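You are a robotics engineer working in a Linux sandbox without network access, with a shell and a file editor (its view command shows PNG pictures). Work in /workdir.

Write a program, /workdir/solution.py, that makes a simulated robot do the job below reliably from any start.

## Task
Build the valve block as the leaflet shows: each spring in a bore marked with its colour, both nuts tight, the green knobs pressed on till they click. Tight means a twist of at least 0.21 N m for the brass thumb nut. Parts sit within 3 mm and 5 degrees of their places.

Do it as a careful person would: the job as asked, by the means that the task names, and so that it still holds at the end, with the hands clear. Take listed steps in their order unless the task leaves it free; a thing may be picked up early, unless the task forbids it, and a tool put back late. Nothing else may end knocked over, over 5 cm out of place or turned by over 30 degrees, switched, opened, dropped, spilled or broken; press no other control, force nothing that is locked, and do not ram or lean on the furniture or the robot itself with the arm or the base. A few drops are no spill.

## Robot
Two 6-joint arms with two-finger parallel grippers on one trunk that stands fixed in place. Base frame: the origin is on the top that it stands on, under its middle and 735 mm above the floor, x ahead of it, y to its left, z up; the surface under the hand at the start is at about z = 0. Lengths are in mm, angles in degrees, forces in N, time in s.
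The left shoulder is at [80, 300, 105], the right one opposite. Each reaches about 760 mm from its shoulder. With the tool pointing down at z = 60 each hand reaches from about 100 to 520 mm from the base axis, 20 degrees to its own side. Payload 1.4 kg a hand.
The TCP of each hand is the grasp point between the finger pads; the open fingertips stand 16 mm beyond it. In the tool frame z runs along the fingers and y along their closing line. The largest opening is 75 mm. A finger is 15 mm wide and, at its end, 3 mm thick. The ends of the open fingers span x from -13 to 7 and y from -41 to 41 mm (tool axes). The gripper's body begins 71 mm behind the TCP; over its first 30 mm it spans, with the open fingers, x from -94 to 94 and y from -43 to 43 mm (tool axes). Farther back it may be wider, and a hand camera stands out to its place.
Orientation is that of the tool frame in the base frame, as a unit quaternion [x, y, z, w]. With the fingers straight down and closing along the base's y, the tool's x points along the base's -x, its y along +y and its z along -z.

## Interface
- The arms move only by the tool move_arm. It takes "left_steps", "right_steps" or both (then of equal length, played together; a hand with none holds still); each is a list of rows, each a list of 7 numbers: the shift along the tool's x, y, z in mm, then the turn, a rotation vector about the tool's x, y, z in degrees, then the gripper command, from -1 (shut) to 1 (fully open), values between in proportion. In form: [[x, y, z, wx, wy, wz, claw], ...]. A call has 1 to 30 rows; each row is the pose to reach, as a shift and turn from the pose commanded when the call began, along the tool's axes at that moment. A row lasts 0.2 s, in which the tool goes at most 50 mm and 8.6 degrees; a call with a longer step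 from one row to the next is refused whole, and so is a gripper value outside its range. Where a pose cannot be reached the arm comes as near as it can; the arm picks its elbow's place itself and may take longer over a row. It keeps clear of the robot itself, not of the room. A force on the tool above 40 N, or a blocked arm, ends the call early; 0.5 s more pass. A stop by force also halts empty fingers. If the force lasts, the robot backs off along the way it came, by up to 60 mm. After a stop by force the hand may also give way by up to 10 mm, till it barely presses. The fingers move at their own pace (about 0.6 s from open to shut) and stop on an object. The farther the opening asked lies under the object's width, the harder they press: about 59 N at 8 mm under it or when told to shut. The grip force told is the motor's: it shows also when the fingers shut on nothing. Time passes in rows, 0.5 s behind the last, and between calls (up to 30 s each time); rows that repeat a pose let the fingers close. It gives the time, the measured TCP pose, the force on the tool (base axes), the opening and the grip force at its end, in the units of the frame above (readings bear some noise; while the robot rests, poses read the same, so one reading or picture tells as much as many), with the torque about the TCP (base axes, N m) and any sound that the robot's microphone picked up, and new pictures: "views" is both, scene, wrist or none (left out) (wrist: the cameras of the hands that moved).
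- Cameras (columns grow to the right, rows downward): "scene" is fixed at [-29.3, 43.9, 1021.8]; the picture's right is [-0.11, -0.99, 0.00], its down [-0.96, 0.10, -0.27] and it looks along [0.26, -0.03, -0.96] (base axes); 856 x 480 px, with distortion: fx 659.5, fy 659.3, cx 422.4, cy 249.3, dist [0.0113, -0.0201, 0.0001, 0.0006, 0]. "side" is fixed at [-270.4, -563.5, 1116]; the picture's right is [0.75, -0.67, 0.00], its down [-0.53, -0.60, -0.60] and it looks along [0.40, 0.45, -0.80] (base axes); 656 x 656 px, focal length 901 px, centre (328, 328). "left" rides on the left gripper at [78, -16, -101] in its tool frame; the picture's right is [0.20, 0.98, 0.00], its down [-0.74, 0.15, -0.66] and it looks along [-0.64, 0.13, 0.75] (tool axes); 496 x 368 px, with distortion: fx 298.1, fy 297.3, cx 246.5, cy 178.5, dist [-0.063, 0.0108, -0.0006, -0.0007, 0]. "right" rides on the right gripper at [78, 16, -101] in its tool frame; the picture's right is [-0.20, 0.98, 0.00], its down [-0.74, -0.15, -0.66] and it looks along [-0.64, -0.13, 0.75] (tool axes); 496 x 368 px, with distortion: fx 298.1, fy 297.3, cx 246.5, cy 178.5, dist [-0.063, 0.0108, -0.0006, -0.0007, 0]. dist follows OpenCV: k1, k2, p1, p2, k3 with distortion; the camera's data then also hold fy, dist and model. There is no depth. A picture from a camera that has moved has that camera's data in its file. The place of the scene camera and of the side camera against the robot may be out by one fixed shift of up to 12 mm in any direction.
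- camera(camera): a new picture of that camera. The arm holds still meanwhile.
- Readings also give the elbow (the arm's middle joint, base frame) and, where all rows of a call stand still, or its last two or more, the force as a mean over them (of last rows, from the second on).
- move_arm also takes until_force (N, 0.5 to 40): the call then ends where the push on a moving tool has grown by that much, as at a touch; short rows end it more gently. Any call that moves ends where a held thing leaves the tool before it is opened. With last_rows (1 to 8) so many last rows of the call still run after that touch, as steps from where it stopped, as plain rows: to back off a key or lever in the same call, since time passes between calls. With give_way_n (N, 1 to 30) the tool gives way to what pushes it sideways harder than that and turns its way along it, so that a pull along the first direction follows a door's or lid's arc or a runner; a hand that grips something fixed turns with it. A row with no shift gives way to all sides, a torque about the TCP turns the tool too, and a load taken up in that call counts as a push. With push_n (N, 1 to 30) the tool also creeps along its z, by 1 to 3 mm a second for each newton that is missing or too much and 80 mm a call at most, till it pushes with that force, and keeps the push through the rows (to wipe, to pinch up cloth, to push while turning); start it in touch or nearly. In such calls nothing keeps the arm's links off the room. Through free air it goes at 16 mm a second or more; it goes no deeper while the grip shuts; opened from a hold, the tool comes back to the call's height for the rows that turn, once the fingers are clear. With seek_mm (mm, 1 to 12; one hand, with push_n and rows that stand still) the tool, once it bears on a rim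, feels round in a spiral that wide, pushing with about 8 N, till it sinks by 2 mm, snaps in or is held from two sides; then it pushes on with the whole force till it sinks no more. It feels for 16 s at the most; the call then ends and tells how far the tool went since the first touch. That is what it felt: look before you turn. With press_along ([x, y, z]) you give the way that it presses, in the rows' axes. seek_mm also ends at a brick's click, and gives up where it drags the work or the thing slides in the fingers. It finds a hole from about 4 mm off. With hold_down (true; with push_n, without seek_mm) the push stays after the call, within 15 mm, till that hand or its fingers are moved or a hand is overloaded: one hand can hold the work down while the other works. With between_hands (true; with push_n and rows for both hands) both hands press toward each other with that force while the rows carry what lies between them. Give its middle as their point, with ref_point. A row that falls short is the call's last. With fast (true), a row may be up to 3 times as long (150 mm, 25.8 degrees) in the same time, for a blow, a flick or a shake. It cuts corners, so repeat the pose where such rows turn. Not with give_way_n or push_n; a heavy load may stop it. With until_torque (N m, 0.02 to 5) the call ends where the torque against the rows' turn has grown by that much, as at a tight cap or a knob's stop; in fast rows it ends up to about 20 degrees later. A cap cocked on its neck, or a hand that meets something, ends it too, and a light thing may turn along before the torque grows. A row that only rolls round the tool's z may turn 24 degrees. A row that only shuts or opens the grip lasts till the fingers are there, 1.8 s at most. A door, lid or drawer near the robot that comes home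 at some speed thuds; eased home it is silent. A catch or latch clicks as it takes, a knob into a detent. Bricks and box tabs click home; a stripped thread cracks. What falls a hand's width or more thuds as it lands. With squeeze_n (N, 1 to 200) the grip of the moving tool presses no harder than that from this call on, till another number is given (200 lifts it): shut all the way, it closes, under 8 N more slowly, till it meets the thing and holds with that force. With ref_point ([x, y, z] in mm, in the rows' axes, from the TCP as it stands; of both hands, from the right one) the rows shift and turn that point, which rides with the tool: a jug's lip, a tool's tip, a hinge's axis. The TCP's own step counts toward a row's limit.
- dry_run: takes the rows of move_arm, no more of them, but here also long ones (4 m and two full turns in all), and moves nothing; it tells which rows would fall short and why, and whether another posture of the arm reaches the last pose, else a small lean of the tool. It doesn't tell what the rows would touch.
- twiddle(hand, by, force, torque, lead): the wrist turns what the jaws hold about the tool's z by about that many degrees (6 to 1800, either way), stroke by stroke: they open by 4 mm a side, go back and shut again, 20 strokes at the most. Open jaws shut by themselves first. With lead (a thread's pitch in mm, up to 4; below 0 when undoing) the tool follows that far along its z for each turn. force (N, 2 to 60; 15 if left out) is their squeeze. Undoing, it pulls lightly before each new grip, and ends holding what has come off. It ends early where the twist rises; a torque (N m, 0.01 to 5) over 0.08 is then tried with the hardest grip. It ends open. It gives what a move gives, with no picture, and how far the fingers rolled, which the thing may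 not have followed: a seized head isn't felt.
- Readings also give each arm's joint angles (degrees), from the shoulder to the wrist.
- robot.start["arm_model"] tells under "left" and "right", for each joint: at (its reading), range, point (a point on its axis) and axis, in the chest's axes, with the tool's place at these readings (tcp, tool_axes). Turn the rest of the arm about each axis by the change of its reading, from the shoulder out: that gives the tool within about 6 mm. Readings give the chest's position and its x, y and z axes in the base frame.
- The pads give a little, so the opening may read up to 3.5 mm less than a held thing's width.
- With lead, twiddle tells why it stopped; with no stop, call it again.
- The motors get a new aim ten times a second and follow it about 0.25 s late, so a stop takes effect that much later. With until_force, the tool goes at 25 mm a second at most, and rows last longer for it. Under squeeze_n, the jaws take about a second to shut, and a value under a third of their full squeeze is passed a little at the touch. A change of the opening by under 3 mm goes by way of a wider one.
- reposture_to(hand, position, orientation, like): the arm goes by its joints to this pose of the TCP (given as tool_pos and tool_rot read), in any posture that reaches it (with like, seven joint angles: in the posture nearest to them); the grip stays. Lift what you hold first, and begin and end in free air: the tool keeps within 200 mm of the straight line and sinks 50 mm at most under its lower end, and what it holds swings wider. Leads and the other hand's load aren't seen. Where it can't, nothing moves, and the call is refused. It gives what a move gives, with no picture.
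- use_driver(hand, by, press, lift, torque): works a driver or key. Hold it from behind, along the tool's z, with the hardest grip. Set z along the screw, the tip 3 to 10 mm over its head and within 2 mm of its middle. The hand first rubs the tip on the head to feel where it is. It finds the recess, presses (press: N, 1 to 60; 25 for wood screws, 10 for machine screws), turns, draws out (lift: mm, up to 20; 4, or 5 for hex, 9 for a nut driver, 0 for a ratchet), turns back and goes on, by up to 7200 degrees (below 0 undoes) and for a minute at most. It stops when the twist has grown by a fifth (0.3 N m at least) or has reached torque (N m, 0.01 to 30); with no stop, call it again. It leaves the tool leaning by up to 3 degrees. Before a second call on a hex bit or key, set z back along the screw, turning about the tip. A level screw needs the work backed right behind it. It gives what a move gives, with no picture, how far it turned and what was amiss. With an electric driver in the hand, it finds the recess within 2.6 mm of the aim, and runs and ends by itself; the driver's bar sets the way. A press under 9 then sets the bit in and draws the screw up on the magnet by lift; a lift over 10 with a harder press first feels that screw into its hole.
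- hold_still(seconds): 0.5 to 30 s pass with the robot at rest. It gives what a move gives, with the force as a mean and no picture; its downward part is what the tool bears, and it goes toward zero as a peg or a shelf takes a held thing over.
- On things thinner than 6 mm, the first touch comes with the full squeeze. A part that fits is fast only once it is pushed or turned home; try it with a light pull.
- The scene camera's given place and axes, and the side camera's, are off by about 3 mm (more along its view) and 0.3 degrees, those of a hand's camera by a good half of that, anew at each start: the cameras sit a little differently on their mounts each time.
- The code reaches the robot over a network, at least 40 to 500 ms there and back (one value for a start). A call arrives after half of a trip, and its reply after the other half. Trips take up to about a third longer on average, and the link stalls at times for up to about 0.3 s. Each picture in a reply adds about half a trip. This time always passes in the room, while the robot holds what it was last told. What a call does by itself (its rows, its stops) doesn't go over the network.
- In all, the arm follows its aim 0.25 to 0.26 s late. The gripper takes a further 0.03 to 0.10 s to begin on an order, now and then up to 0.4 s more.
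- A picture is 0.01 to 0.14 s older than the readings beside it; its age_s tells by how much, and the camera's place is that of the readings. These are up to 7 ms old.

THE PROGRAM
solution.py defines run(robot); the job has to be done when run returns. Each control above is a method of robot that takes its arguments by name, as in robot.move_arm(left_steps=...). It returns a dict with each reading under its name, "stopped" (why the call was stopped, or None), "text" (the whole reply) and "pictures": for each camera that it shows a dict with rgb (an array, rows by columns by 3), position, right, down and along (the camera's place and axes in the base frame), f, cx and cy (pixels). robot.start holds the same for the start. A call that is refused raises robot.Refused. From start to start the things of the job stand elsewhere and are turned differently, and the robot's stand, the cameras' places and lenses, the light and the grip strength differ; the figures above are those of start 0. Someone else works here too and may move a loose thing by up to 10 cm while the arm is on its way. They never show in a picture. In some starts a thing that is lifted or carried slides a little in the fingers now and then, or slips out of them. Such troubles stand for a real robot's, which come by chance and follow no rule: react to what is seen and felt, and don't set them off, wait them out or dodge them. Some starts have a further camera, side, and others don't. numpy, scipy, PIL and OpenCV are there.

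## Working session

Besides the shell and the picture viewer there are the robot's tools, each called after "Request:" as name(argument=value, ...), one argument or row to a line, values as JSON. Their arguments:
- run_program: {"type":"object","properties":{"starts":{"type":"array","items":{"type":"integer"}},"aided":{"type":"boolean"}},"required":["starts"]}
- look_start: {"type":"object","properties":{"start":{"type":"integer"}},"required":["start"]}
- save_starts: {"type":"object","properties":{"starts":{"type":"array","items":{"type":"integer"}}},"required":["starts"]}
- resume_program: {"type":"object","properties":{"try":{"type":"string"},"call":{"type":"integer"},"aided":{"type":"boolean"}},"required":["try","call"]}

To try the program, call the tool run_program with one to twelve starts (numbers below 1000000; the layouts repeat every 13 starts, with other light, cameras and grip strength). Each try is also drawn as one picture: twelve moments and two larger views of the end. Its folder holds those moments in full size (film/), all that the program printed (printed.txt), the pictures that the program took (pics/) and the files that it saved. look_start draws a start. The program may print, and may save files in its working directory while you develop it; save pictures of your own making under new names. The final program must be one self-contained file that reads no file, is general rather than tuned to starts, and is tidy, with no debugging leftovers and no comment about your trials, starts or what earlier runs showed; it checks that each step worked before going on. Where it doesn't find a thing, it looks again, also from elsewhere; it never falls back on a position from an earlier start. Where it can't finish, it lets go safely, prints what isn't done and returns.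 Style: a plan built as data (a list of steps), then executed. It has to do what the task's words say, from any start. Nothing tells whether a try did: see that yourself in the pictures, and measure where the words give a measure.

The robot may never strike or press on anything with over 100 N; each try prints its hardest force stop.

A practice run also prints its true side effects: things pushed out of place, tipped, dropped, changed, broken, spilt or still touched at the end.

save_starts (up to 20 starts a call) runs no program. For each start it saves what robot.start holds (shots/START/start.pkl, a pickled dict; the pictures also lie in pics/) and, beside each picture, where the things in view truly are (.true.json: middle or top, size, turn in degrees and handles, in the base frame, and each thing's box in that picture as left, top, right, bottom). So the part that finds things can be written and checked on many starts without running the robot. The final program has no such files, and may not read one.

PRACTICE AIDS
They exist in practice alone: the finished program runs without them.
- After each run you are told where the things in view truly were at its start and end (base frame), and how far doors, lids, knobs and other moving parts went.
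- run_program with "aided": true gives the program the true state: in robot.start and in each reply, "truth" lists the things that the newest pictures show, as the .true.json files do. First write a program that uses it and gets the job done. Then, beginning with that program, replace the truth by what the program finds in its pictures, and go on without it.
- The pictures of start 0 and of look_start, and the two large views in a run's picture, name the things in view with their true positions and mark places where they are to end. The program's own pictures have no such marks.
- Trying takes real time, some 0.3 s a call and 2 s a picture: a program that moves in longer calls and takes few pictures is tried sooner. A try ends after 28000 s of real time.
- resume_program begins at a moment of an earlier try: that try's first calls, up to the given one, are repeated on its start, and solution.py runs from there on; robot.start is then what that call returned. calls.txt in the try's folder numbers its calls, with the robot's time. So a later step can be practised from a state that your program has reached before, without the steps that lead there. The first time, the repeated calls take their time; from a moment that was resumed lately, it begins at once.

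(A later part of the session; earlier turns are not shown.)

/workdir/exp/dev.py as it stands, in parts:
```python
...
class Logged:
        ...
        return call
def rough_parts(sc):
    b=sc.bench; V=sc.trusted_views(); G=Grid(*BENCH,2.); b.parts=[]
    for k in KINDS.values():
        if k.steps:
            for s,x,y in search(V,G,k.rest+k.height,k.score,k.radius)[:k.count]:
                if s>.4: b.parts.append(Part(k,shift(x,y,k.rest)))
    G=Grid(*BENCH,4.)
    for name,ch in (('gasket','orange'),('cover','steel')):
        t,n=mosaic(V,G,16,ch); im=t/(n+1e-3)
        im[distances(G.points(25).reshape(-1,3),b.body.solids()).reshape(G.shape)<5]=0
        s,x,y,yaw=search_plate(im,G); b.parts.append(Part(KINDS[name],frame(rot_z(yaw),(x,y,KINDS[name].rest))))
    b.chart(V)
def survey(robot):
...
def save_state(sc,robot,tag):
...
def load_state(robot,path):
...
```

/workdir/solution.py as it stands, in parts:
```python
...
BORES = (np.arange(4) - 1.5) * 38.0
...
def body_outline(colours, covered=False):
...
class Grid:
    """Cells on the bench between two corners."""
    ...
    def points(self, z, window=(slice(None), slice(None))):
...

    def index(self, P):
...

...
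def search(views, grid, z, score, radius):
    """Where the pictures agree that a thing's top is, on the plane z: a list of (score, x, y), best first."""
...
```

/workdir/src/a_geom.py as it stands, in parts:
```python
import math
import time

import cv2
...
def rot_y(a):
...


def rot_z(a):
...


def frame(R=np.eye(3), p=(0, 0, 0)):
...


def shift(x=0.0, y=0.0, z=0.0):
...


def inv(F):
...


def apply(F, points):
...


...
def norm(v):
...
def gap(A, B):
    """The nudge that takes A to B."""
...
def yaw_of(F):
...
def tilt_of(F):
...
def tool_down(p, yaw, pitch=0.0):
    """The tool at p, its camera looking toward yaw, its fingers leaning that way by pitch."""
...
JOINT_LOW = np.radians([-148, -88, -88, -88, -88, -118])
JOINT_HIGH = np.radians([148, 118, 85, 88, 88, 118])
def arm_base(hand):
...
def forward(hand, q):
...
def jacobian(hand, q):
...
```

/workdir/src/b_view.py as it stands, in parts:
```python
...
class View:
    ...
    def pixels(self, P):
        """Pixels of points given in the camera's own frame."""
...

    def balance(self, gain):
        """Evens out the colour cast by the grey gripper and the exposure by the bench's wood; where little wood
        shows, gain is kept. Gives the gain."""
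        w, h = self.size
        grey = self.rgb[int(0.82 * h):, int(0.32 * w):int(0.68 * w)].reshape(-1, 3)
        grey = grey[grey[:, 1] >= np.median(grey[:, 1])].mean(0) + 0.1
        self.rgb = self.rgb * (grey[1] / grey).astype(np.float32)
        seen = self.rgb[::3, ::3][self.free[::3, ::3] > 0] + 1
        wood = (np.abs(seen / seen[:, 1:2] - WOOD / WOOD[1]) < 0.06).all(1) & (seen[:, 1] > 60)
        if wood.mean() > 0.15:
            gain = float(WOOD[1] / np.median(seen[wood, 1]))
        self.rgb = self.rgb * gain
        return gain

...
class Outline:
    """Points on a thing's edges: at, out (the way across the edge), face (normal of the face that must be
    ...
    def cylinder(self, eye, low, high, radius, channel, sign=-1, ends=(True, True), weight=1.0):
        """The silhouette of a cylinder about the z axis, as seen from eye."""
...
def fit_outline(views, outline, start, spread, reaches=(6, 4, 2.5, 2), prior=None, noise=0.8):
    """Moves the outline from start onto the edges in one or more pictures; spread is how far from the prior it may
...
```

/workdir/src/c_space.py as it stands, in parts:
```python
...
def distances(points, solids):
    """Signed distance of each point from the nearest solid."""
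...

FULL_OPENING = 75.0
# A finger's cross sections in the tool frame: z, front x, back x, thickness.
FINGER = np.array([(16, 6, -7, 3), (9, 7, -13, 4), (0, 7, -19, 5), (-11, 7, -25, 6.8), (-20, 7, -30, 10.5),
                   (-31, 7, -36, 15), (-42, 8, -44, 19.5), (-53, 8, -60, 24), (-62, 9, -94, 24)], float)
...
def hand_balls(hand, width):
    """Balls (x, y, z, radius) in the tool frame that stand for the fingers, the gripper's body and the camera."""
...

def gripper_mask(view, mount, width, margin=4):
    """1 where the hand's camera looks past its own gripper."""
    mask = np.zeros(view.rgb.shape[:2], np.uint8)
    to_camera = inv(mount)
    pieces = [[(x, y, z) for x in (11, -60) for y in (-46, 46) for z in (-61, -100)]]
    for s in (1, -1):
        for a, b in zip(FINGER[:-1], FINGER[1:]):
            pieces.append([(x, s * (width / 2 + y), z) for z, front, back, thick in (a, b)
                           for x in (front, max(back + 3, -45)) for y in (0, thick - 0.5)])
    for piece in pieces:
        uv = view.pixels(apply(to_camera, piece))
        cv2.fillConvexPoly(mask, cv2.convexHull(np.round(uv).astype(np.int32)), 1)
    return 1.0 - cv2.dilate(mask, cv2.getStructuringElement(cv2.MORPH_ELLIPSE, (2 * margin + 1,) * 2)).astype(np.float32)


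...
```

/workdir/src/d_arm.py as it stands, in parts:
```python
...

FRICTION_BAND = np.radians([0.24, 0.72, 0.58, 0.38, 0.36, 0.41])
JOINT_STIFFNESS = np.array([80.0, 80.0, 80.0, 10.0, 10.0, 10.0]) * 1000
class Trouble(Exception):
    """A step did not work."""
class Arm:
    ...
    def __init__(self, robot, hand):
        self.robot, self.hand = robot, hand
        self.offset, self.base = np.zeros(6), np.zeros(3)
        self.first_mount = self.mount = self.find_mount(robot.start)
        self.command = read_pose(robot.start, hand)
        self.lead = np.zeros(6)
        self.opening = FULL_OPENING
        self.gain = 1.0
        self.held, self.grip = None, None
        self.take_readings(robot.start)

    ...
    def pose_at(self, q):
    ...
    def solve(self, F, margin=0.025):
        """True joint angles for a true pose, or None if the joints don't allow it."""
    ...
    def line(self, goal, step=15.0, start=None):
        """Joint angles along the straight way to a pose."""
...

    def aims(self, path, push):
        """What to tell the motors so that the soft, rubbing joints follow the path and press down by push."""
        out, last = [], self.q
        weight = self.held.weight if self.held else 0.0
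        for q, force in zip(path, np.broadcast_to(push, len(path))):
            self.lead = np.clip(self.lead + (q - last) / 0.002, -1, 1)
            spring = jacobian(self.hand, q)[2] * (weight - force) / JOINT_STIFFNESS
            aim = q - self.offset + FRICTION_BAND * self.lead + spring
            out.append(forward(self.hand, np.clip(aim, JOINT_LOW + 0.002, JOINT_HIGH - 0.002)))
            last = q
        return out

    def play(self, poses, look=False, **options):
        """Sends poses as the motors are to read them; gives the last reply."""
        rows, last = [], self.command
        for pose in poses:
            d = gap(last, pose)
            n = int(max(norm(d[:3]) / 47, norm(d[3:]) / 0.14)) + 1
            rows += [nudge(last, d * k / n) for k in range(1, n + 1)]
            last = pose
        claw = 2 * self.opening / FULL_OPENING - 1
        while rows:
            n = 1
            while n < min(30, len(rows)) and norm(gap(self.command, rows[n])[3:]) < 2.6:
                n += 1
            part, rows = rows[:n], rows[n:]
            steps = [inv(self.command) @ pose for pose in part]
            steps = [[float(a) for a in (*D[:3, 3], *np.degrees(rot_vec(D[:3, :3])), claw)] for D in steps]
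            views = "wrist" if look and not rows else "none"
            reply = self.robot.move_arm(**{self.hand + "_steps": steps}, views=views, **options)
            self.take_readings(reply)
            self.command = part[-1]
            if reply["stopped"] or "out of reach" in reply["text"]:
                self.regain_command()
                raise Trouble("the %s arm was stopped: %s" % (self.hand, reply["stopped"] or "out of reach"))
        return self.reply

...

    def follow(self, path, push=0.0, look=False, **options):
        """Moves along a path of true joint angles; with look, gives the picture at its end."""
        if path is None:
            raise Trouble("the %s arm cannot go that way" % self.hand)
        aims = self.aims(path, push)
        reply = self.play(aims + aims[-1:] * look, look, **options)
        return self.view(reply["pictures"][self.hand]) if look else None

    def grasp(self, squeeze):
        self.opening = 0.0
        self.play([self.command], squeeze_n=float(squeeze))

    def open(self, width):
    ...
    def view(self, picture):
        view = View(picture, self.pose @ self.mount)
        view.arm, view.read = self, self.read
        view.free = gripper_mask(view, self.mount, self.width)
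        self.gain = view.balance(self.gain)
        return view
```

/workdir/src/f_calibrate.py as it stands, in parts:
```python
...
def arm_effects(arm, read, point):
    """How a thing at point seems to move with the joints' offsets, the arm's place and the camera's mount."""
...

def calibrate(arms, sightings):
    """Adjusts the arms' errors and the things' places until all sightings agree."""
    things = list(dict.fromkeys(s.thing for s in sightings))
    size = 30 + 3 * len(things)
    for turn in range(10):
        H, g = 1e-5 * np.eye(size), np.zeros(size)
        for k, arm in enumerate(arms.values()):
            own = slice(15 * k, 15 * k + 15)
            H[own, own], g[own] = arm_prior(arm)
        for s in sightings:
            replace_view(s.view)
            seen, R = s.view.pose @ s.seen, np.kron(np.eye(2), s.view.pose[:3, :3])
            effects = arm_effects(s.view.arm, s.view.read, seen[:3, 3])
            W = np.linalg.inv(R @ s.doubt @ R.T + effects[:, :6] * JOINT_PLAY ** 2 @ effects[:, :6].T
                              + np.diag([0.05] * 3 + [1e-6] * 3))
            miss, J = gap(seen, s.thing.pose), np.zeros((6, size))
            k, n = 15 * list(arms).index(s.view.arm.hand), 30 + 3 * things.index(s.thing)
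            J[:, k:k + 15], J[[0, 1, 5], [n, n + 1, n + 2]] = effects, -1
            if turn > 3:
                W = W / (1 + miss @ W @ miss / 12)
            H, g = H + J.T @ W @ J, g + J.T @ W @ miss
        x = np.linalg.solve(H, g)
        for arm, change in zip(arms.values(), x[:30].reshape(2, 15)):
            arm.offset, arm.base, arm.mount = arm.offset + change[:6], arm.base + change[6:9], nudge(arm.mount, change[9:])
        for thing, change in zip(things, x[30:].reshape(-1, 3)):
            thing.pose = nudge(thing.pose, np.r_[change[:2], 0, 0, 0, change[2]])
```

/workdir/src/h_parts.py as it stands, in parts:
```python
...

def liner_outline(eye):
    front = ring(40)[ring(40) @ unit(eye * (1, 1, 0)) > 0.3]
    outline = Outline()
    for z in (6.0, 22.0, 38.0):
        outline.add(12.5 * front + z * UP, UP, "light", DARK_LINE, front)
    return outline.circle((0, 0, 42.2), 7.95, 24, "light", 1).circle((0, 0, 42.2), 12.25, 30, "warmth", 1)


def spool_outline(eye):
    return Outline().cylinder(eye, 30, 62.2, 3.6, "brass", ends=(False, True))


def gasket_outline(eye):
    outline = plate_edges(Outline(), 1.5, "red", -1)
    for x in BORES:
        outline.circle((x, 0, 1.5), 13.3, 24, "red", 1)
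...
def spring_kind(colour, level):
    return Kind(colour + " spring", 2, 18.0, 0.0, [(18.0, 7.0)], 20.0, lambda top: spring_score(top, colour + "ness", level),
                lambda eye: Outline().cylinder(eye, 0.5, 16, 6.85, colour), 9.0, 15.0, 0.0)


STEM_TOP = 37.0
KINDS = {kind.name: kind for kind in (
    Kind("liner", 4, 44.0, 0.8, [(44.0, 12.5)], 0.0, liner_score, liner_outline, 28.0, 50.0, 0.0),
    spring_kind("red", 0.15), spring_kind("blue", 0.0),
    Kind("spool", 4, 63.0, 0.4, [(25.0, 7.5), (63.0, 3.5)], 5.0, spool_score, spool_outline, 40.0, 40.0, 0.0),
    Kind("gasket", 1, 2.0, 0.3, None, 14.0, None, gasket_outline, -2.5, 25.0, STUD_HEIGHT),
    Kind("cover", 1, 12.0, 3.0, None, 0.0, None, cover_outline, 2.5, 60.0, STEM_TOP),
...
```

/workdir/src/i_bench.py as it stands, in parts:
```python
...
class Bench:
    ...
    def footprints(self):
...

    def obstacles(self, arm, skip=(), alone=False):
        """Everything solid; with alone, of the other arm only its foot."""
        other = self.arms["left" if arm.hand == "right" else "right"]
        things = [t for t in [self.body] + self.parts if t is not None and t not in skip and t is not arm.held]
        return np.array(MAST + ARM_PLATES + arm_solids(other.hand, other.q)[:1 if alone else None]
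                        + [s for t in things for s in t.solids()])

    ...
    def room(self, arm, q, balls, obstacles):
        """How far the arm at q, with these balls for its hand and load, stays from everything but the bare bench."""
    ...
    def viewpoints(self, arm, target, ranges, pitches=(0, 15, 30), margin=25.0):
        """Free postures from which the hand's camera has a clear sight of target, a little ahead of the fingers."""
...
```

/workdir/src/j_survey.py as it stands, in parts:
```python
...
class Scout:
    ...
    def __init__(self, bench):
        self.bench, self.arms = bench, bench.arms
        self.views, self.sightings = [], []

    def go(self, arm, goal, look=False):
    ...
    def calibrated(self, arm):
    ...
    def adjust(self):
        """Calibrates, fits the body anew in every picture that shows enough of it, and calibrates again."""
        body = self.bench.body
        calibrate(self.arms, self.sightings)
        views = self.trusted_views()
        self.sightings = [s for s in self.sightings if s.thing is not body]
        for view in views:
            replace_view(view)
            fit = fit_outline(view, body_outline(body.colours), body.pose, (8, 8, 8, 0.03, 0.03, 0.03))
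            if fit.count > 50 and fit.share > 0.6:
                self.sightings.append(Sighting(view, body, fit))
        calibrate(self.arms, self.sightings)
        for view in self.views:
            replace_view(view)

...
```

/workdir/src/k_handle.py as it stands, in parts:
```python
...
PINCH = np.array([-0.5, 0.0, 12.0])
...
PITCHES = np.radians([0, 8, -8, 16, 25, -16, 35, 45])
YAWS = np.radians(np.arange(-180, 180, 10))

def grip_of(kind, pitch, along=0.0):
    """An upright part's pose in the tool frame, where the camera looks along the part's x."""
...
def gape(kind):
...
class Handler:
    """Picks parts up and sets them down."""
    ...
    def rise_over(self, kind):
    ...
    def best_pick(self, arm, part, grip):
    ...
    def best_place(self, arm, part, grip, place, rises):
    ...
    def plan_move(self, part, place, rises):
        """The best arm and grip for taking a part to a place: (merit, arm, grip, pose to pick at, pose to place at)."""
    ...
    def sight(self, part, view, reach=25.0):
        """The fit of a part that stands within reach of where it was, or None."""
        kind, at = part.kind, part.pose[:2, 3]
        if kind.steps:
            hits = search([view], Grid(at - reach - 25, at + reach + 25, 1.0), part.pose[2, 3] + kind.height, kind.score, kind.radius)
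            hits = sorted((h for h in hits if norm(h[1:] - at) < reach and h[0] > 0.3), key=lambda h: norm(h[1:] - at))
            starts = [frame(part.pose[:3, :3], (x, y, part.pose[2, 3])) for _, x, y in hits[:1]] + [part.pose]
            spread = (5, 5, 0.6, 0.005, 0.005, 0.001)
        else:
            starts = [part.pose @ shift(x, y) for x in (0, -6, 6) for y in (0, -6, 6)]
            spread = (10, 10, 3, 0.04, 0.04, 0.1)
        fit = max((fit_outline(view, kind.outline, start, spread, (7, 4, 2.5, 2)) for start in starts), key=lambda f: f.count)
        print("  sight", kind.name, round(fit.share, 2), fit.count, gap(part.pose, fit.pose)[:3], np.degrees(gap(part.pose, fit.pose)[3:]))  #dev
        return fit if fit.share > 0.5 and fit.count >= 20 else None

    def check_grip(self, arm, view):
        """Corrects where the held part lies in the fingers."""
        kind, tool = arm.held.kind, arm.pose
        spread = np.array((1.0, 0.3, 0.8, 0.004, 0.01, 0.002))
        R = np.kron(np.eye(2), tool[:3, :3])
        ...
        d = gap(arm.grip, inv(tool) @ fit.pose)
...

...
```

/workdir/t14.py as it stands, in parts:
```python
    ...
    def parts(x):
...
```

Request:
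run_program(
  starts=[2,3],
)

```text
start 2: the program ran to its end; ended at 427 s after 202 calls; force stops 0; side effects: none; picture: runs/012_start2/film.png
truly, at the start (base frame, mm): valve liner middle [194.0, 35.0, 22.0], turned 84.0 degrees; valve spring middle [248.0, -204.0, 29.0], turned -91.0 degrees; valve spool middle [301.0, -165.0, 37.0], turned -91.0 degrees; valve liner middle [209.0, 164.0, 22.0], turned 97.0 degrees; valve spring middle [249.0, -164.0, 29.0], turned -91.0 degrees; valve spool middle [300.0, -205.0, 37.0], turned -91.0 degrees; valve liner middle [322.0, 37.0, 22.0], turned -25.0 degrees; valve spring middle [248.0, -244.0, 29.0], turned -91.0 degrees; valve spool middle [300.0, -245.0, 37.0], turned -91.0 degrees; valve liner middle [420.0, 58.0, 22.0], turned 78.0 degrees; valve spring middle [247.0, -284.0, 29.0], turned -91.0 degrees; valve spool middle [299.0, -285.0, 37.0], turned -91.0 degrees; fibre gasket middle [315.0, 262.0, 15.0], turned -85.0 degrees; valve cover middle [418.0, -101.0, 6.0], turned -77.0 degrees; spool knob middle [329.0, -44.0, 8.0], turned -169.0 degrees; spool knob middle [496.0, -324.0, 8.0], turned 12.0 degrees
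truly, at the end (base frame, mm): valve liner middle [194.0, 35.0, 22.0], turned 84.0 degrees; valve spring middle [248.0, -204.0, 29.0], turned -91.0 degrees; valve spool middle [301.0, -165.0, 37.0], turned -91.0 degrees; valve liner middle [209.0, 164.0, 22.0], turned 97.0 degrees; valve spring middle [249.0, -164.0, 29.0], turned -91.0 degrees; valve spool middle [300.0, -205.0, 37.0], turned -91.0 degrees; valve liner middle [322.0, 37.0, 22.0], turned -25.0 degrees; valve spring middle [248.0, -244.0, 29.0], turned -91.0 degrees; valve spool middle [300.0, -245.0, 37.0], turned -91.0 degrees; valve liner middle [420.0, 58.0, 22.0], turned 78.0 degrees; valve spring middle [247.0, -284.0, 29.0], turned -91.0 degrees; valve spool middle [299.0, -285.0, 37.0], turned -91.0 degrees; fibre gasket middle [315.0, 262.0, 15.0], turned -85.0 degrees; valve cover middle [418.0, -101.0, 6.0], turned -77.0 degrees; spool knob middle [329.0, -44.0, 8.0], turned -169.0 degrees; spool knob middle [496.0, -324.0, 8.0], turned 12.0 degrees
left step [1.23 0.95 0.65 0.27 0.35 0.91] [1.74 1.2  0.39]
left dither [1.06 0.5  0.51 0.44 0.15 0.75] [0.73 0.74 0.73]
left short [0.91 0.63 0.77 0.65 0.26 0.72] [0.83 1.14 1.05]
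left all [1.15 0.73 0.69 0.67 0.16 0.58] [1.07 0.99 0.93]
right step [0.96 0.8  0.67 0.5  0.2  0.86] [1.5  1.39 1.09]
right dither [1.34 0.68 0.42 0.55 0.18 0.62] [0.98 0.65 0.83]
right short [1.07 0.58 0.75 0.62 0.13 0.8 ] [0.82 1.04 0.77]
right all [1.09 0.62 0.52 0.42 0.13 0.66] [1.01 0.7  0.53]

start 3: the program ran to its end; ended at 392 s after 202 calls; force stops 0; side effects: none; picture: runs/012_start3/film.png
truly, at the start (base frame, mm): valve liner middle [241.0, 325.0, 22.0], turned 129.0 degrees; valve spring middle [342.0, -278.0, 29.0], turned -92.0 degrees; valve spool middle [395.0, -240.0, 37.0], turned -92.0 degrees; valve liner middle [360.0, -166.0, 22.0], turned 48.0 degrees; valve spring middle [343.0, -239.0, 29.0], turned -92.0 degrees; valve spool middle [394.0, -280.0, 37.0], turned -92.0 degrees; valve liner middle [151.0, 167.0, 22.0], turned 164.0 degrees; valve spring middle [341.0, -318.0, 29.0], turned -92.0 degrees; valve spool middle [393.0, -320.0, 37.0], turned -92.0 degrees; valve liner middle [481.0, -142.0, 22.0], turned 90.0 degrees; valve spring middle [339.0, -358.0, 29.0], turned -92.0 degrees; valve spool middle [391.0, -360.0, 37.0], turned -92.0 degrees; fibre gasket middle [334.0, 103.0, 15.0], turned -88.0 degrees; valve cover middle [322.0, 186.0, 22.0], turned -151.0 degrees; spool knob middle [347.0, -436.0, 8.0], turned -144.0 degrees; spool knob middle [438.0, -17.0, 8.0], turned 119.0 degrees
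truly, at the end (base frame, mm): valve liner middle [241.0, 325.0, 22.0], turned 129.0 degrees; valve spring middle [342.0, -278.0, 29.0], turned -92.0 degrees; valve spool middle [395.0, -240.0, 37.0], turned -92.0 degrees; valve liner middle [360.0, -166.0, 22.0], turned 48.0 degrees; valve spring middle [343.0, -239.0, 29.0], turned -92.0 degrees; valve spool middle [394.0, -280.0, 37.0], turned -92.0 degrees; valve liner middle [151.0, 167.0, 22.0], turned 164.0 degrees; valve spring middle [341.0, -318.0, 29.0], turned -92.0 degrees; valve spool middle [393.0, -320.0, 37.0], turned -92.0 degrees; valve liner middle [481.0, -142.0, 22.0], turned 90.0 degrees; valve spring middle [339.0, -358.0, 29.0], turned -92.0 degrees; valve spool middle [391.0, -360.0, 37.0], turned -92.0 degrees; fibre gasket middle [334.0, 103.0, 15.0], turned -88.0 degrees; valve cover middle [322.0, 186.0, 22.0], turned -151.0 degrees; spool knob middle [347.0, -436.0, 8.0], turned -144.0 degrees; spool knob middle [438.0, -17.0, 8.0], turned 119.0 degrees
left step [1.06 0.71 0.59 0.61 0.17 0.99] [1.12 1.03 0.94]
left dither [0.98 0.92 0.82 0.78 0.17 0.85] [1.24 1.1  1.43]
left short [0.54 0.89 0.9  0.86 0.12 0.74] [1.33 1.22 1.32]
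left all [1.09 0.82 0.63 0.78 0.12 0.64] [1.14 1.19 1.25]
right step [1.25 0.86 0.57 0.42 0.19 0.59] [1.7  1.02 0.59]
right dither [0.9  0.69 0.78 0.91 0.17 0.63] [1.22 1.   1.48]
right short [0.78 0.53 0.54 0.4  0.16 0.59] [0.87 0.74 0.53]
right all [0.66 1.17 0.44 1.   0.15 0.57] [1.49 0.55 1.45]
```

```bash
cd /workdir && python3 - <<'E'
p='src/d_arm.py'; s=open(p).read()
s=s.replace("self.lead = np.zeros(6)\n        self.opening","self.lead, self.sag = np.zeros(6), np.zeros(6)\n        self.opening")
a=s.index("    def aims("); b=s.index("    def play(")
s=s[:a]+'''    def aim(self, q, push=0.0):
        """What to tell the motors so that the soft, rubbing joints go to q and press down by push."""
        spring = jacobian(self.hand, q)[2] * ((self.held.weight if self.held else 0.0) - push) / JOINT_STIFFNESS
        aim = q - self.offset + self.sag + FRICTION_BAND * self.lead + spring
        return forward(self.hand, np.clip(aim, JOINT_LOW + 0.002, JOINT_HIGH - 0.002))

    def aims(self, path, push):
        out, last = [], self.q
        for q, force in zip(path, np.broadcast_to(push, len(path))):
            self.lead = np.clip(self.lead + (q - last) / 0.002, -1, 1)
            out.append(self.aim(q, force))
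            last = q
        return out

'''+s[b:]
a=s.index("    def follow("); b=s.index("    def grasp(")
s=s[:a]+'''    def follow(self, path, push=0.0, look=False, rest=False, **options):
        """Moves along a path of true joint angles. With rest, the motors end without strain; with look, gives the
        picture at the end."""
        if path is None:
            raise Trouble("the %s arm cannot go that way" % self.hand)
        aims = self.aims(path, push)
        if look or rest:
            self.lead = np.zeros(6)
            aims += [aims[-1], self.aim(path[-1])]
        reply = self.play(aims, look, **options)
        return self.view(reply["pictures"][self.hand]) if look else None

    def reach(self, *goals, step=7.0, look=False):
        """Goes straight from goal to goal through free air, and learns from its miss how the joints sag."""
        path, start = [], self.pose
        for goal in goals:
            leg = self.line(goal, step, start)
            if leg is None:
                raise Trouble("the %s arm cannot go that way" % self.hand)
            path, start = path + leg, goal
        view = self.follow(path, look=look, rest=True)
        self.sag = np.clip(self.sag + 0.3 * np.clip(path[-1] - self.q, -0.005, 0.005), -0.008, 0.008)
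        return view

    def centre(self, goal, point, lever=0.0, within=0.6):
        """Small turns of the wrist alone bring a point of the tool (and, by that lever, its heading) over its goal."""
        for _ in range(3):
            miss = np.r_[(apply(goal, point) - apply(self.pose, point))[:2], gap(self.pose, goal)[5]]
            if norm(miss * (1, 1, lever)) < within:
                break
            J = jacobian(self.hand, self.q)[:, 3:]
            J[:3] += np.cross(J[3:].T, self.pose[:3, :3] @ point).T
            turn = np.r_[0, 0, 0, np.clip(np.linalg.solve(J[[0, 1, 5]], miss * (1, 1, lever > 0)), -0.02, 0.02)]
            self.follow([self.q + turn], rest=True)

'''+s[b:]
s=s.replace("FRICTION_BAND = np.radians([0.24, 0.72, 0.58, 0.38, 0.36, 0.41])","FRICTION_BAND = np.radians([0.22, 0.55, 0.48, 0.3, 0.33, 0.35])")
s=s.replace('''        view.arm, view.read = self, self.read
        view.free = gripper_mask(view, self.mount, self.width)
''','''        view.arm, view.read = self, self.read
        view.free = gripper_mask(view, self.mount, self.width)
        if self.held:
            view.hide(apply(self.pose @ self.grip, self.held.balls()[:, :3]))
''')
open(p,'w').write(s)

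p='src/c_space.py'; s=open(p).read()
s=s.replace('''def gripper_mask(view, mount, width, margin=4):
    """1 where the hand's camera looks past its own gripper."""''','''def gripper_mask(view, mount, width, margin=4, behind=-45.0):
    """1 where the hand's camera looks past its own gripper, of whose fingers all counts from x = behind on."""''').replace("max(back + 3, -45)","max(back + 3, behind)")
open(p,'w').write(s)

p='src/b_view.py'; s=open(p).read()
s=s.replace('''    def balance(self, gain):''','''    def hide(self, points):
        """Takes what lies behind these points for unseen."""
        P = apply(inv(self.pose), points)
        hull = cv2.convexHull(np.round(self.pixels(P[P[:, 2] > 15])).astype(np.int32))
        cv2.fillConvexPoly(self.free, hull, 0.0)
        cv2.polylines(self.free, [hull], True, 0.0, 7)

    def masked(self, free):
        view = copy.copy(self)
        view.free = free
        return view

    def balance(self, gain):''')
open(p,'w').write(s)
p='src/a_geom.py'; s=open(p).read()
s=s.replace("import math\nimport time\n","import copy\nimport math\n")
open(p,'w').write(s)

p='src/f_calibrate.py'; s=open(p).read()
s=s.replace('''def calibrate(arms, sightings):
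    """Adjusts the arms' errors and the things' places until all sightings agree."""''','''def calibrate(arms, sightings, touches):
    """Adjusts the arms' errors and the things' places until all sightings agree, and the fingertips lie on the
    bench at each of the touches (arm, joint readings)."""''')
s=s.replace('''        x = np.linalg.solve(H, g)
''','''        for arm, read in touches:
            tip, k, J = apply(arm.pose_at(read + arm.offset), FINGERTIP), 15 * list(arms).index(arm.hand), np.zeros(size)
            J[k:k + 9] = arm_effects(arm, read, tip)[2, :9]
            weight = 1 / (0.16 + (turn > 3) * tip[2] ** 2 / 9)
            H, g = H + weight * np.outer(J, J), g - weight * J * tip[2]
        x = np.linalg.solve(H, g)
''')
open(p,'w').write(s)
p='src/c_space.py'; s=open(p).read()
s=s.replace("FULL_OPENING = 75.0\n","FULL_OPENING = 75.0\nFINGERTIP = np.array([0.0, 0.0, 16.0])\n")
open(p,'w').write(s)

p='src/j_survey.py'; s=open(p).read()
s=s.replace("self.views, self.sightings = [], []","self.views, self.sightings, self.touches = [], [], []").replace("calibrate(self.arms, self.sightings)","calibrate(self.arms, self.sightings, self.touches)")
s+='''
    def feel_bench(self, arm, count=4):
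        """Touches the bare bench at places far apart among the parts."""
        bench = self.bench
        things = np.array([thing.pose[:2, 3] for thing in bench.parts + [bench.body]])
        obstacles, balls, choice = bench.obstacles(arm, alone=True), hand_balls(arm.hand, 1.0), []
        for spot in bench.bare_spots(30.0):
            way = spot - arm_base(arm.hand) * (1, 1, 0)
            if np.linalg.norm(things - spot[:2], axis=1).min() < 110 and 170 < norm(way) < 500:
                for turn in (0.0, 1.2, -1.2):
                    F = tool_down(spot + FINGERTIP, math.atan2(way[1], way[0]) + turn)
                    low, high = (arm.solve(shift(z=z) @ F, 0.06) for z in (-8, 20))
                    if low is not None and high is not None and bench.room(arm, arm.solve(shift(z=3) @ F), balls, obstacles) > 20:
                        choice.append(F)
                        break
        chosen = []
        while choice and len(chosen) < count:
            apart = [min(norm(F[:3, 3] - G[:3, 3]) for G in chosen) if chosen else -norm(F[:2, 3] - things[-1]) for F in choice]
            chosen.append(choice.pop(int(np.argmax(apart))))
        arm.opening = 1.0
        for F in sorted(chosen, key=lambda F: abs(arm.solve(F)[0] - arm.q[0])):
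            self.go(arm, arm.solve(shift(z=20) @ F))
            for depth in (4.0, 9.0):
                arm.follow(arm.line(shift(z=-depth) @ F, 4.0))
                if arm.pose[2, 3] > F[2, 3] - depth + 2.5:
                    self.touches.append((arm, arm.read))
                    print("  touch", arm.hand, apply(arm.pose, FINGERTIP))  #dev
                    break
            arm.follow(arm.line(shift(z=20) @ F))
'''
open(p,'w').write(s)

p='src/i_bench.py'; s=open(p).read()
s=s.replace('''    def obstacles(self''','''    def bare_spots(self, clearance, every=5):
        """Places on bare wood with nothing within clearance."""
        cells = self.grid.points(0.0)[::every, ::every]
        spots = cells[cv2.distanceTransform(self.bare.astype(np.uint8), cv2.DIST_L2, 5)[::every, ::every] * self.grid.cell > clearance]
        return spots[distances(spots, self.footprints()) > clearance]

    def obstacles(self''')
open(p,'w').write(s)

p='src/h_parts.py'; s=open(p).read()
s=s.replace('''    return Outline().cylinder(eye, 30, 62.2, 3.6, "brass", ends=(False, True))
''','''    return Outline().cylinder(eye, 30, 62.2, 3.6, "brass", ends=(False, True))


def whole_spool_outline(eye):
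    return spool_outline(eye).cylinder(eye, 0.8, 24.5, 7.4, "brass", ends=(True, False))
''')
s=s.replace("9.0, 15.0, 0.0)","11.0, 35.0, LINER_TOP)").replace("STEM_TOP = 37.0\n","").replace("spool_outline, 40.0, 40.0, 0.0)","spool_outline, 40.0, 40.0, LINER_TOP)")
s=s.replace("def liner_outline","LINER_TOP, STEM_TOP = 2.0, 39.5\n\n\ndef liner_outline")
open(p,'w').write(s)

p='src/k_handle.py'; s=open(p).read()
a=s.index("    def check_grip(")
s=s[:a]+'''    def check_grip(self, arm, view, loose=1.0):
        """Corrects where the held part lies in the fingers."""
        kind, tool = arm.held.kind, arm.pose
        view = view.masked(gripper_mask(view, arm.mount, arm.width, 0, 0.0 if kind.steps else -45.0))
        spread = np.array((1.0, 0.25, 0.6, 0.003, 0.008, 0.002)) * loose
        R = np.kron(np.eye(2), tool[:3, :3])
        outline = whole_spool_outline if kind.name == "spool" else kind.outline
        fit = fit_outline(view, outline, tool @ arm.grip, R * spread ** 2 @ R.T, (6, 4, 2.5, 2))
        d = gap(arm.grip, inv(tool) @ fit.pose)  #dev
        print("  grip", round(fit.share, 2), fit.count, d[:3], np.degrees(d[3:]), "w", arm.width)  #dev
        if fit.share > 0.4:
            arm.grip = inv(tool) @ fit.pose

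    def body_in(self, view):
        """The body's pose as this picture has it."""
        body = self.bench.body
        covered = any(not part.kind.steps and part.seat is not None for part in self.bench.parts)
        fit = fit_outline(view, body_outline(body.colours, covered), body.pose, (1.5, 1.5, 1.0, 0.005, 0.005, 0.006))
        d = gap(body.pose, fit.pose)  #dev
        print("  body", round(fit.share, 2), fit.count, d[:3], np.degrees(d[3:]))  #dev
        return fit.pose if fit.count > 30 else body.pose

    # ------------------------------------------------------------ doing

    def pick(self, arm, part, grip, pose):
        kind = part.kind
        rise = shift(z=self.rise_over(kind))
        part.pose, arm.opening = pose, gape(kind)
        view = self.scout.go(arm, arm.solve(rise @ pose @ inv(grip)), look=True)
        fit = self.sight(part, view)
        if fit is None:
            raise Trouble("the %s is not where it was" % kind.name)
        part.pose = fit.pose
        tool = part.pose @ inv(grip)
        arm.reach(rise @ tool, tool)
        arm.centre(tool, PINCH, within=1.0)
        print("  down miss", gap(arm.pose, tool)[:3], np.degrees(gap(arm.pose, tool)[3:]))  #dev
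        arm.grasp(kind.squeeze)
        print("  width", arm.width, arm.reply[arm.hand + "_grasp_force"], gap(arm.pose, tool)[:3])  #dev
        if abs(arm.width - kind.width + 1) > 3.5:
            raise Trouble("the fingers missed the %s" % kind.name)
        actual = inv(arm.pose) @ part.pose
        arm.held, arm.grip = part, frame(rot_y(gap(grip, actual)[4]) @ grip[:3, :3], actual[:3, 3] * (1, 0, 1))
        self.check_grip(arm, arm.follow(arm.line(shift(z=25) @ arm.pose, 8.0), look=True))

    def foot(self, arm, seen):
        """Where the held part's foot is in the body's frame."""
        return (inv(seen) @ arm.pose @ arm.grip)[:3, 3]

    def enter(self, arm, seat, lead_in):
        """Brings the held part over its seat, a level frame on the body's top, and feels its foot lead_in deep past
        the rim. Gives the seat as the hand's camera has it."""
        kind, body = arm.held.kind, self.bench.body
        aside = shift(y=0.0 if kind.steps else self.side_step(arm, seat))
        view = self.scout.go(arm, arm.solve(body.pose @ seat @ aside @ shift(z=kind.mouth + 14) @ inv(arm.grip)), look=True)
        self.check_grip(arm, view)
        seen = self.body_in(view) @ seat
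        if not kind.steps:
            arm.reach(seen @ shift(z=kind.mouth + 12) @ inv(arm.grip), step=12.0)
        for k, (x, y, turn) in enumerate(PECKS):
            def at(z):
                return seen @ frame(rot_z(0 if kind.steps else turn), (x, y, z)) @ inv(arm.grip)

            view = arm.reach(self.above(arm, at(kind.mouth - 0.5))[0], step=5.0, look=kind.steps is not None and k < 2)
            if view:
                self.check_grip(arm, view, 0.6)
                seen = self.body_in(view) @ seat
            start, dip = self.above(arm, at(kind.mouth - 0.5))
            arm.centre(start, arm.grip[:3, 3], 0.0 if kind.steps else 100.0)
            path = [arm.q + dip / 2, arm.q + dip, arm.q + 1.3 * dip]
            print("  over miss", gap(arm.pose @ arm.grip, start @ arm.grip)[:3], np.degrees(gap(arm.pose, start)[5]))  #dev
            arm.follow(path + arm.line(at(kind.mouth - lead_in - 1), 2.5, arm.pose_at(path[-1])))
            foot = self.foot(arm, seen)
            print("  peck", k, foot, arm.reply[arm.hand + "_ft_force"])  #dev
            if foot[2] < kind.mouth - 0.55 * lead_in:
                return seen @ shift(*foot[:2])
            if k == 0 and kind.steps and abs(foot[2] - kind.mouth) < 4:
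                ray = arm.grip[:3, 3] - arm.mount[:3, 3]
                arm.grip = shift(*ray * 0.7 * (kind.mouth - 0.4 - foot[2]) / (arm.pose[2, :3] @ ray)) @ arm.grip
            arm.follow(arm.line(shift(z=max(kind.mouth + 3 - foot[2], 2)) @ arm.pose, 5.0))
        raise Trouble("the %s would not go in" % kind.name)

    def above(self, arm, goal):
        """A pose a little above goal from which the shoulder alone lowers the tool to it, and that turn."""
        q = arm.solve(goal, 0.0)
        if q is None:
            raise Trouble("the %s arm cannot reach its goal" % arm.hand)
        dip = np.eye(6)[1] * -3.5 / jacobian(arm.hand, q)[2, 1]
        return arm.pose_at(q - dip), dip

    def side_step(self, arm, seat):
        """How far to one side a plate is held so that the camera sees the body's flank past it."""
        pose = self.bench.body.pose @ seat
        obstacles, balls = self.bench.obstacles(arm, alone=True), arm.balls()
        for step in np.array([55, -55, 45, -45, 70, -70]) * np.sign(apply(inv(arm.grip), arm.mount[:3, 3])[1]):
            q = arm.solve(pose @ shift(0, step, arm.held.kind.mouth + 14) @ inv(arm.grip))
            if q is not None and self.bench.room(arm, q, balls, obstacles) > 8:
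                return float(step)
        return 0.0

    def let_go(self, arm, wider=8.0):
        part = arm.held
        part.pose = arm.pose @ arm.grip
        arm.held = arm.grip = None
        arm.opening = min(arm.width + wider, FULL_OPENING)
        arm.follow([arm.q], rest=True)
'''
s=s.replace('''YAWS = np''','''PECKS = [(0, 0, 0), (0, 0, 0), (1.2, 0, 0), (-1.2, 0, 0), (0, 1.0, 0.006), (0, -1.0, -0.006), (0, 0, 0.01), (0, 0, -0.01),
         (2.3, 0, 0), (-2.3, 0, 0), (1.2, 1.2, -0.006), (-1.2, -1.2, 0.006), (1.2, -1.2, 0), (-1.2, 1.2, 0), (3.4, 0, 0), (-3.4, 0, 0)]
YAWS = np''')
s=s.replace("return fit if fit.share > 0.5 and fit.count >= 20 else None","return fit if fit.share > 0.4 and fit.count >= 20 else None")
open(p,'w').write(s)
p='exp/dev.py'; s=open(p).read()
s=s.replace('''    rough_parts(sc)
    return sc''','''    rough_parts(sc)
    for a in arms.values():
        if sc.calibrated(a): sc.feel_bench(a)
    sc.adjust(); print('touch after',np.array([apply(a.pose_at(r+a.offset),FINGERTIP)[2] for a,r in sc.touches]))
    rough_parts(sc)
    return sc''')
open(p,'w').write(s)
E
cat > exp/e5.py <<'E'
def fetch(h,name,x,depth):
    b=h.bench; K=KINDS[name]
    place=b.body.pose@shift(x,0,depth); rises=(0,(K.mouth+14-depth)/2,K.mouth+14-depth)
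    for attempt in range(3):
        plans=[(h.plan_move(p,place,rises),p) for p in b.parts if p.kind.name==name and p.seat is None]
        plan,p=max(plans,key=lambda s:s[0][0]); print(name,x,np.array([s[0][0] for s in plans]))
        _,arm,grip,pick,put=plan; print('  ',arm.hand,p.pose[:3,3],'pitch',round(np.degrees(tilt_of(grip))),'yaw',np.degrees([yaw_of(pick),yaw_of(put)]))
        try: h.pick(arm,p,grip,pick); break
        except Trouble as e:
            print(e); C=b.viewpoints(arm,p.middle,(280,),(0,15),25); v=sc_go(h,arm,min(C,key=lambda q:norm(q-arm.q)))
            at=p.pose[:2,3]; hits=search([v],Grid(at-140,at+140,2.),K.rest+K.height,K.score,K.radius)
            hits=[t for t in hits if all(o is p or norm(o.pose[:2,3]-t[1:])>15 for o in b.parts)]; print(hits[:2]); p.pose=shift(*hits[0][1:],K.rest)
    return arm,p,frame(rot_z(yaw_of(inv(b.body.pose)@put)),(x,0,0))
def sc_go(h,arm,q): return h.scout.go(arm,q,look=True)
def simple(h,name,k,foot,depth,lead):
    b=h.bench; x=BORES[k] if KINDS[name].steps else 0
    arm,p,seat=fetch(h,name,x,depth); seen=h.enter(arm,seat,lead); g=arm.grip
    arm.follow(arm.line(seen@shift(z=depth)@inv(g),5.)); print('  deep',h.foot(arm,seen),arm.reply[arm.hand+'_ft_force'])
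    h.let_go(arm); p.seat=k; p.pose=b.body.pose@shift(x,0,foot)
    v=arm.follow(arm.line(shift(z=30)@arm.pose,10),look=True)
    if not p.kind.steps:
        f=fit_outline(v,p.kind.outline,p.pose,(2,2,4,.03,.03,.01),(8,6,4,2.5,2)); print('  lies',f.share,gap(p.pose,f.pose)[:3],np.degrees(gap(p.pose,f.pose)[3:]))
def run(robot):
    robot=Logged(robot); sc=survey(robot); b=sc.bench; save_state(sc,robot,'survey'); h=Handler(sc)
    names=[('liner',-42,-22,7)]*4+[(c+' spring',-42,-7,7) for c in b.body.colours]+[('spool',-23.5,-22,7)]*4
    for i,(name,foot,depth,lead) in enumerate(names):
        simple(h,name,i%4,foot,depth,lead)
        if i%4==3: save_state(sc,robot,name.split()[-1])
E
python3 build.py exp/dev.py exp/e5.py; python3 - <<'E'
import sys; sys.path.insert(0,'/workdir')
from solution import *
sc=load_state(None,'runs/011_start3/state_survey.pkl'); b=sc.bench; h=Handler(sc)
p=min(b.parts,key=lambda p:norm(p.pose[:2,3]-(481,-142))); print(p.pose[:3,3])
arm=sc.arms['right']; place=b.body.pose@shift(-57,0,-22)
for pitch in PITCHES:
    g=grip_of(p.kind,pitch); print(round(np.degrees(pitch)),h.best_pick(arm,p,g)[0],h.best_place(arm,p,g,place,(0,18,36))[0])
i,j=b.grid.index(p.pose[:3,3]); print(b.height[i-6:i+12,j-8:j+9].astype(int))
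E
```

```text
[446. -64.   0.]
0 0.9551204511274155 0.0
8 0.999366185138067 0.0
-8 0.9354069060733627 0.0
16 0.999231904008447 0.0
25 0.9990809000468892 0.0
-16 0.9295160017194275 0.0
35 0.9989188334769351 0.0
45 0.9589409170625208 0.0
[[0 0 0 0 0 0 0 0 0 0 0 0 0 0 0 0 0]
 [0 0 0 0 0 0 0 0 0 0 0 0 0 0 0 0 0]
 [0 0 0 0 0 0 0 0 0 0 0 0 0 0 0 0 0]
 [0 0 0 0 0 0 0 0 0 0 0 0 0 0 0 0 0]
 [0 0 0 0 0 0 0 0 0 0 0 0 0 0 0 0 0]
 [0 0 0 0 0 0 0 0 0 0 0 0 0 0 0 0 0]
 [0 0 0 0 0 0 0 0 0 0 0 0 0 0 0 0 0]
 [0 0 0 0 0 0 0 0 0 0 0 0 0 0 0 0 0]
 [0 0 0 0 0 0 0 0 0 0 0 0 0 0 0 0 0]
 [0 0 0 0 0 0 0 0 0 0 0 0 0 0 0 0 0]
 [0 0 0 0 0 0 0 0 0 0 0 0 0 0 0 0 0]
 [0 0 0 0 0 0 0 0 0 0 0 0 0 0 0 0 0]
 [0 0 0 0 0 0 0 0 0 0 0 0 0 0 0 0 0]
 [0 0 0 0 0 0 0 0 0 0 0 0 0 0 0 0 0]
 [0 0 0 0 0 0 0 0 0 0 0 0 0 0 0 0 0]
 [0 0 0 0 0 0 0 0 0 0 0 0 0 0 0 0 0]
 [0 0 0 0 0 0 0 0 0 0 0 0 0 0 0 0 0]
 [0 0 0 0 0 0 0 0 0 0 0 0 0 0 0 0 0]]
```

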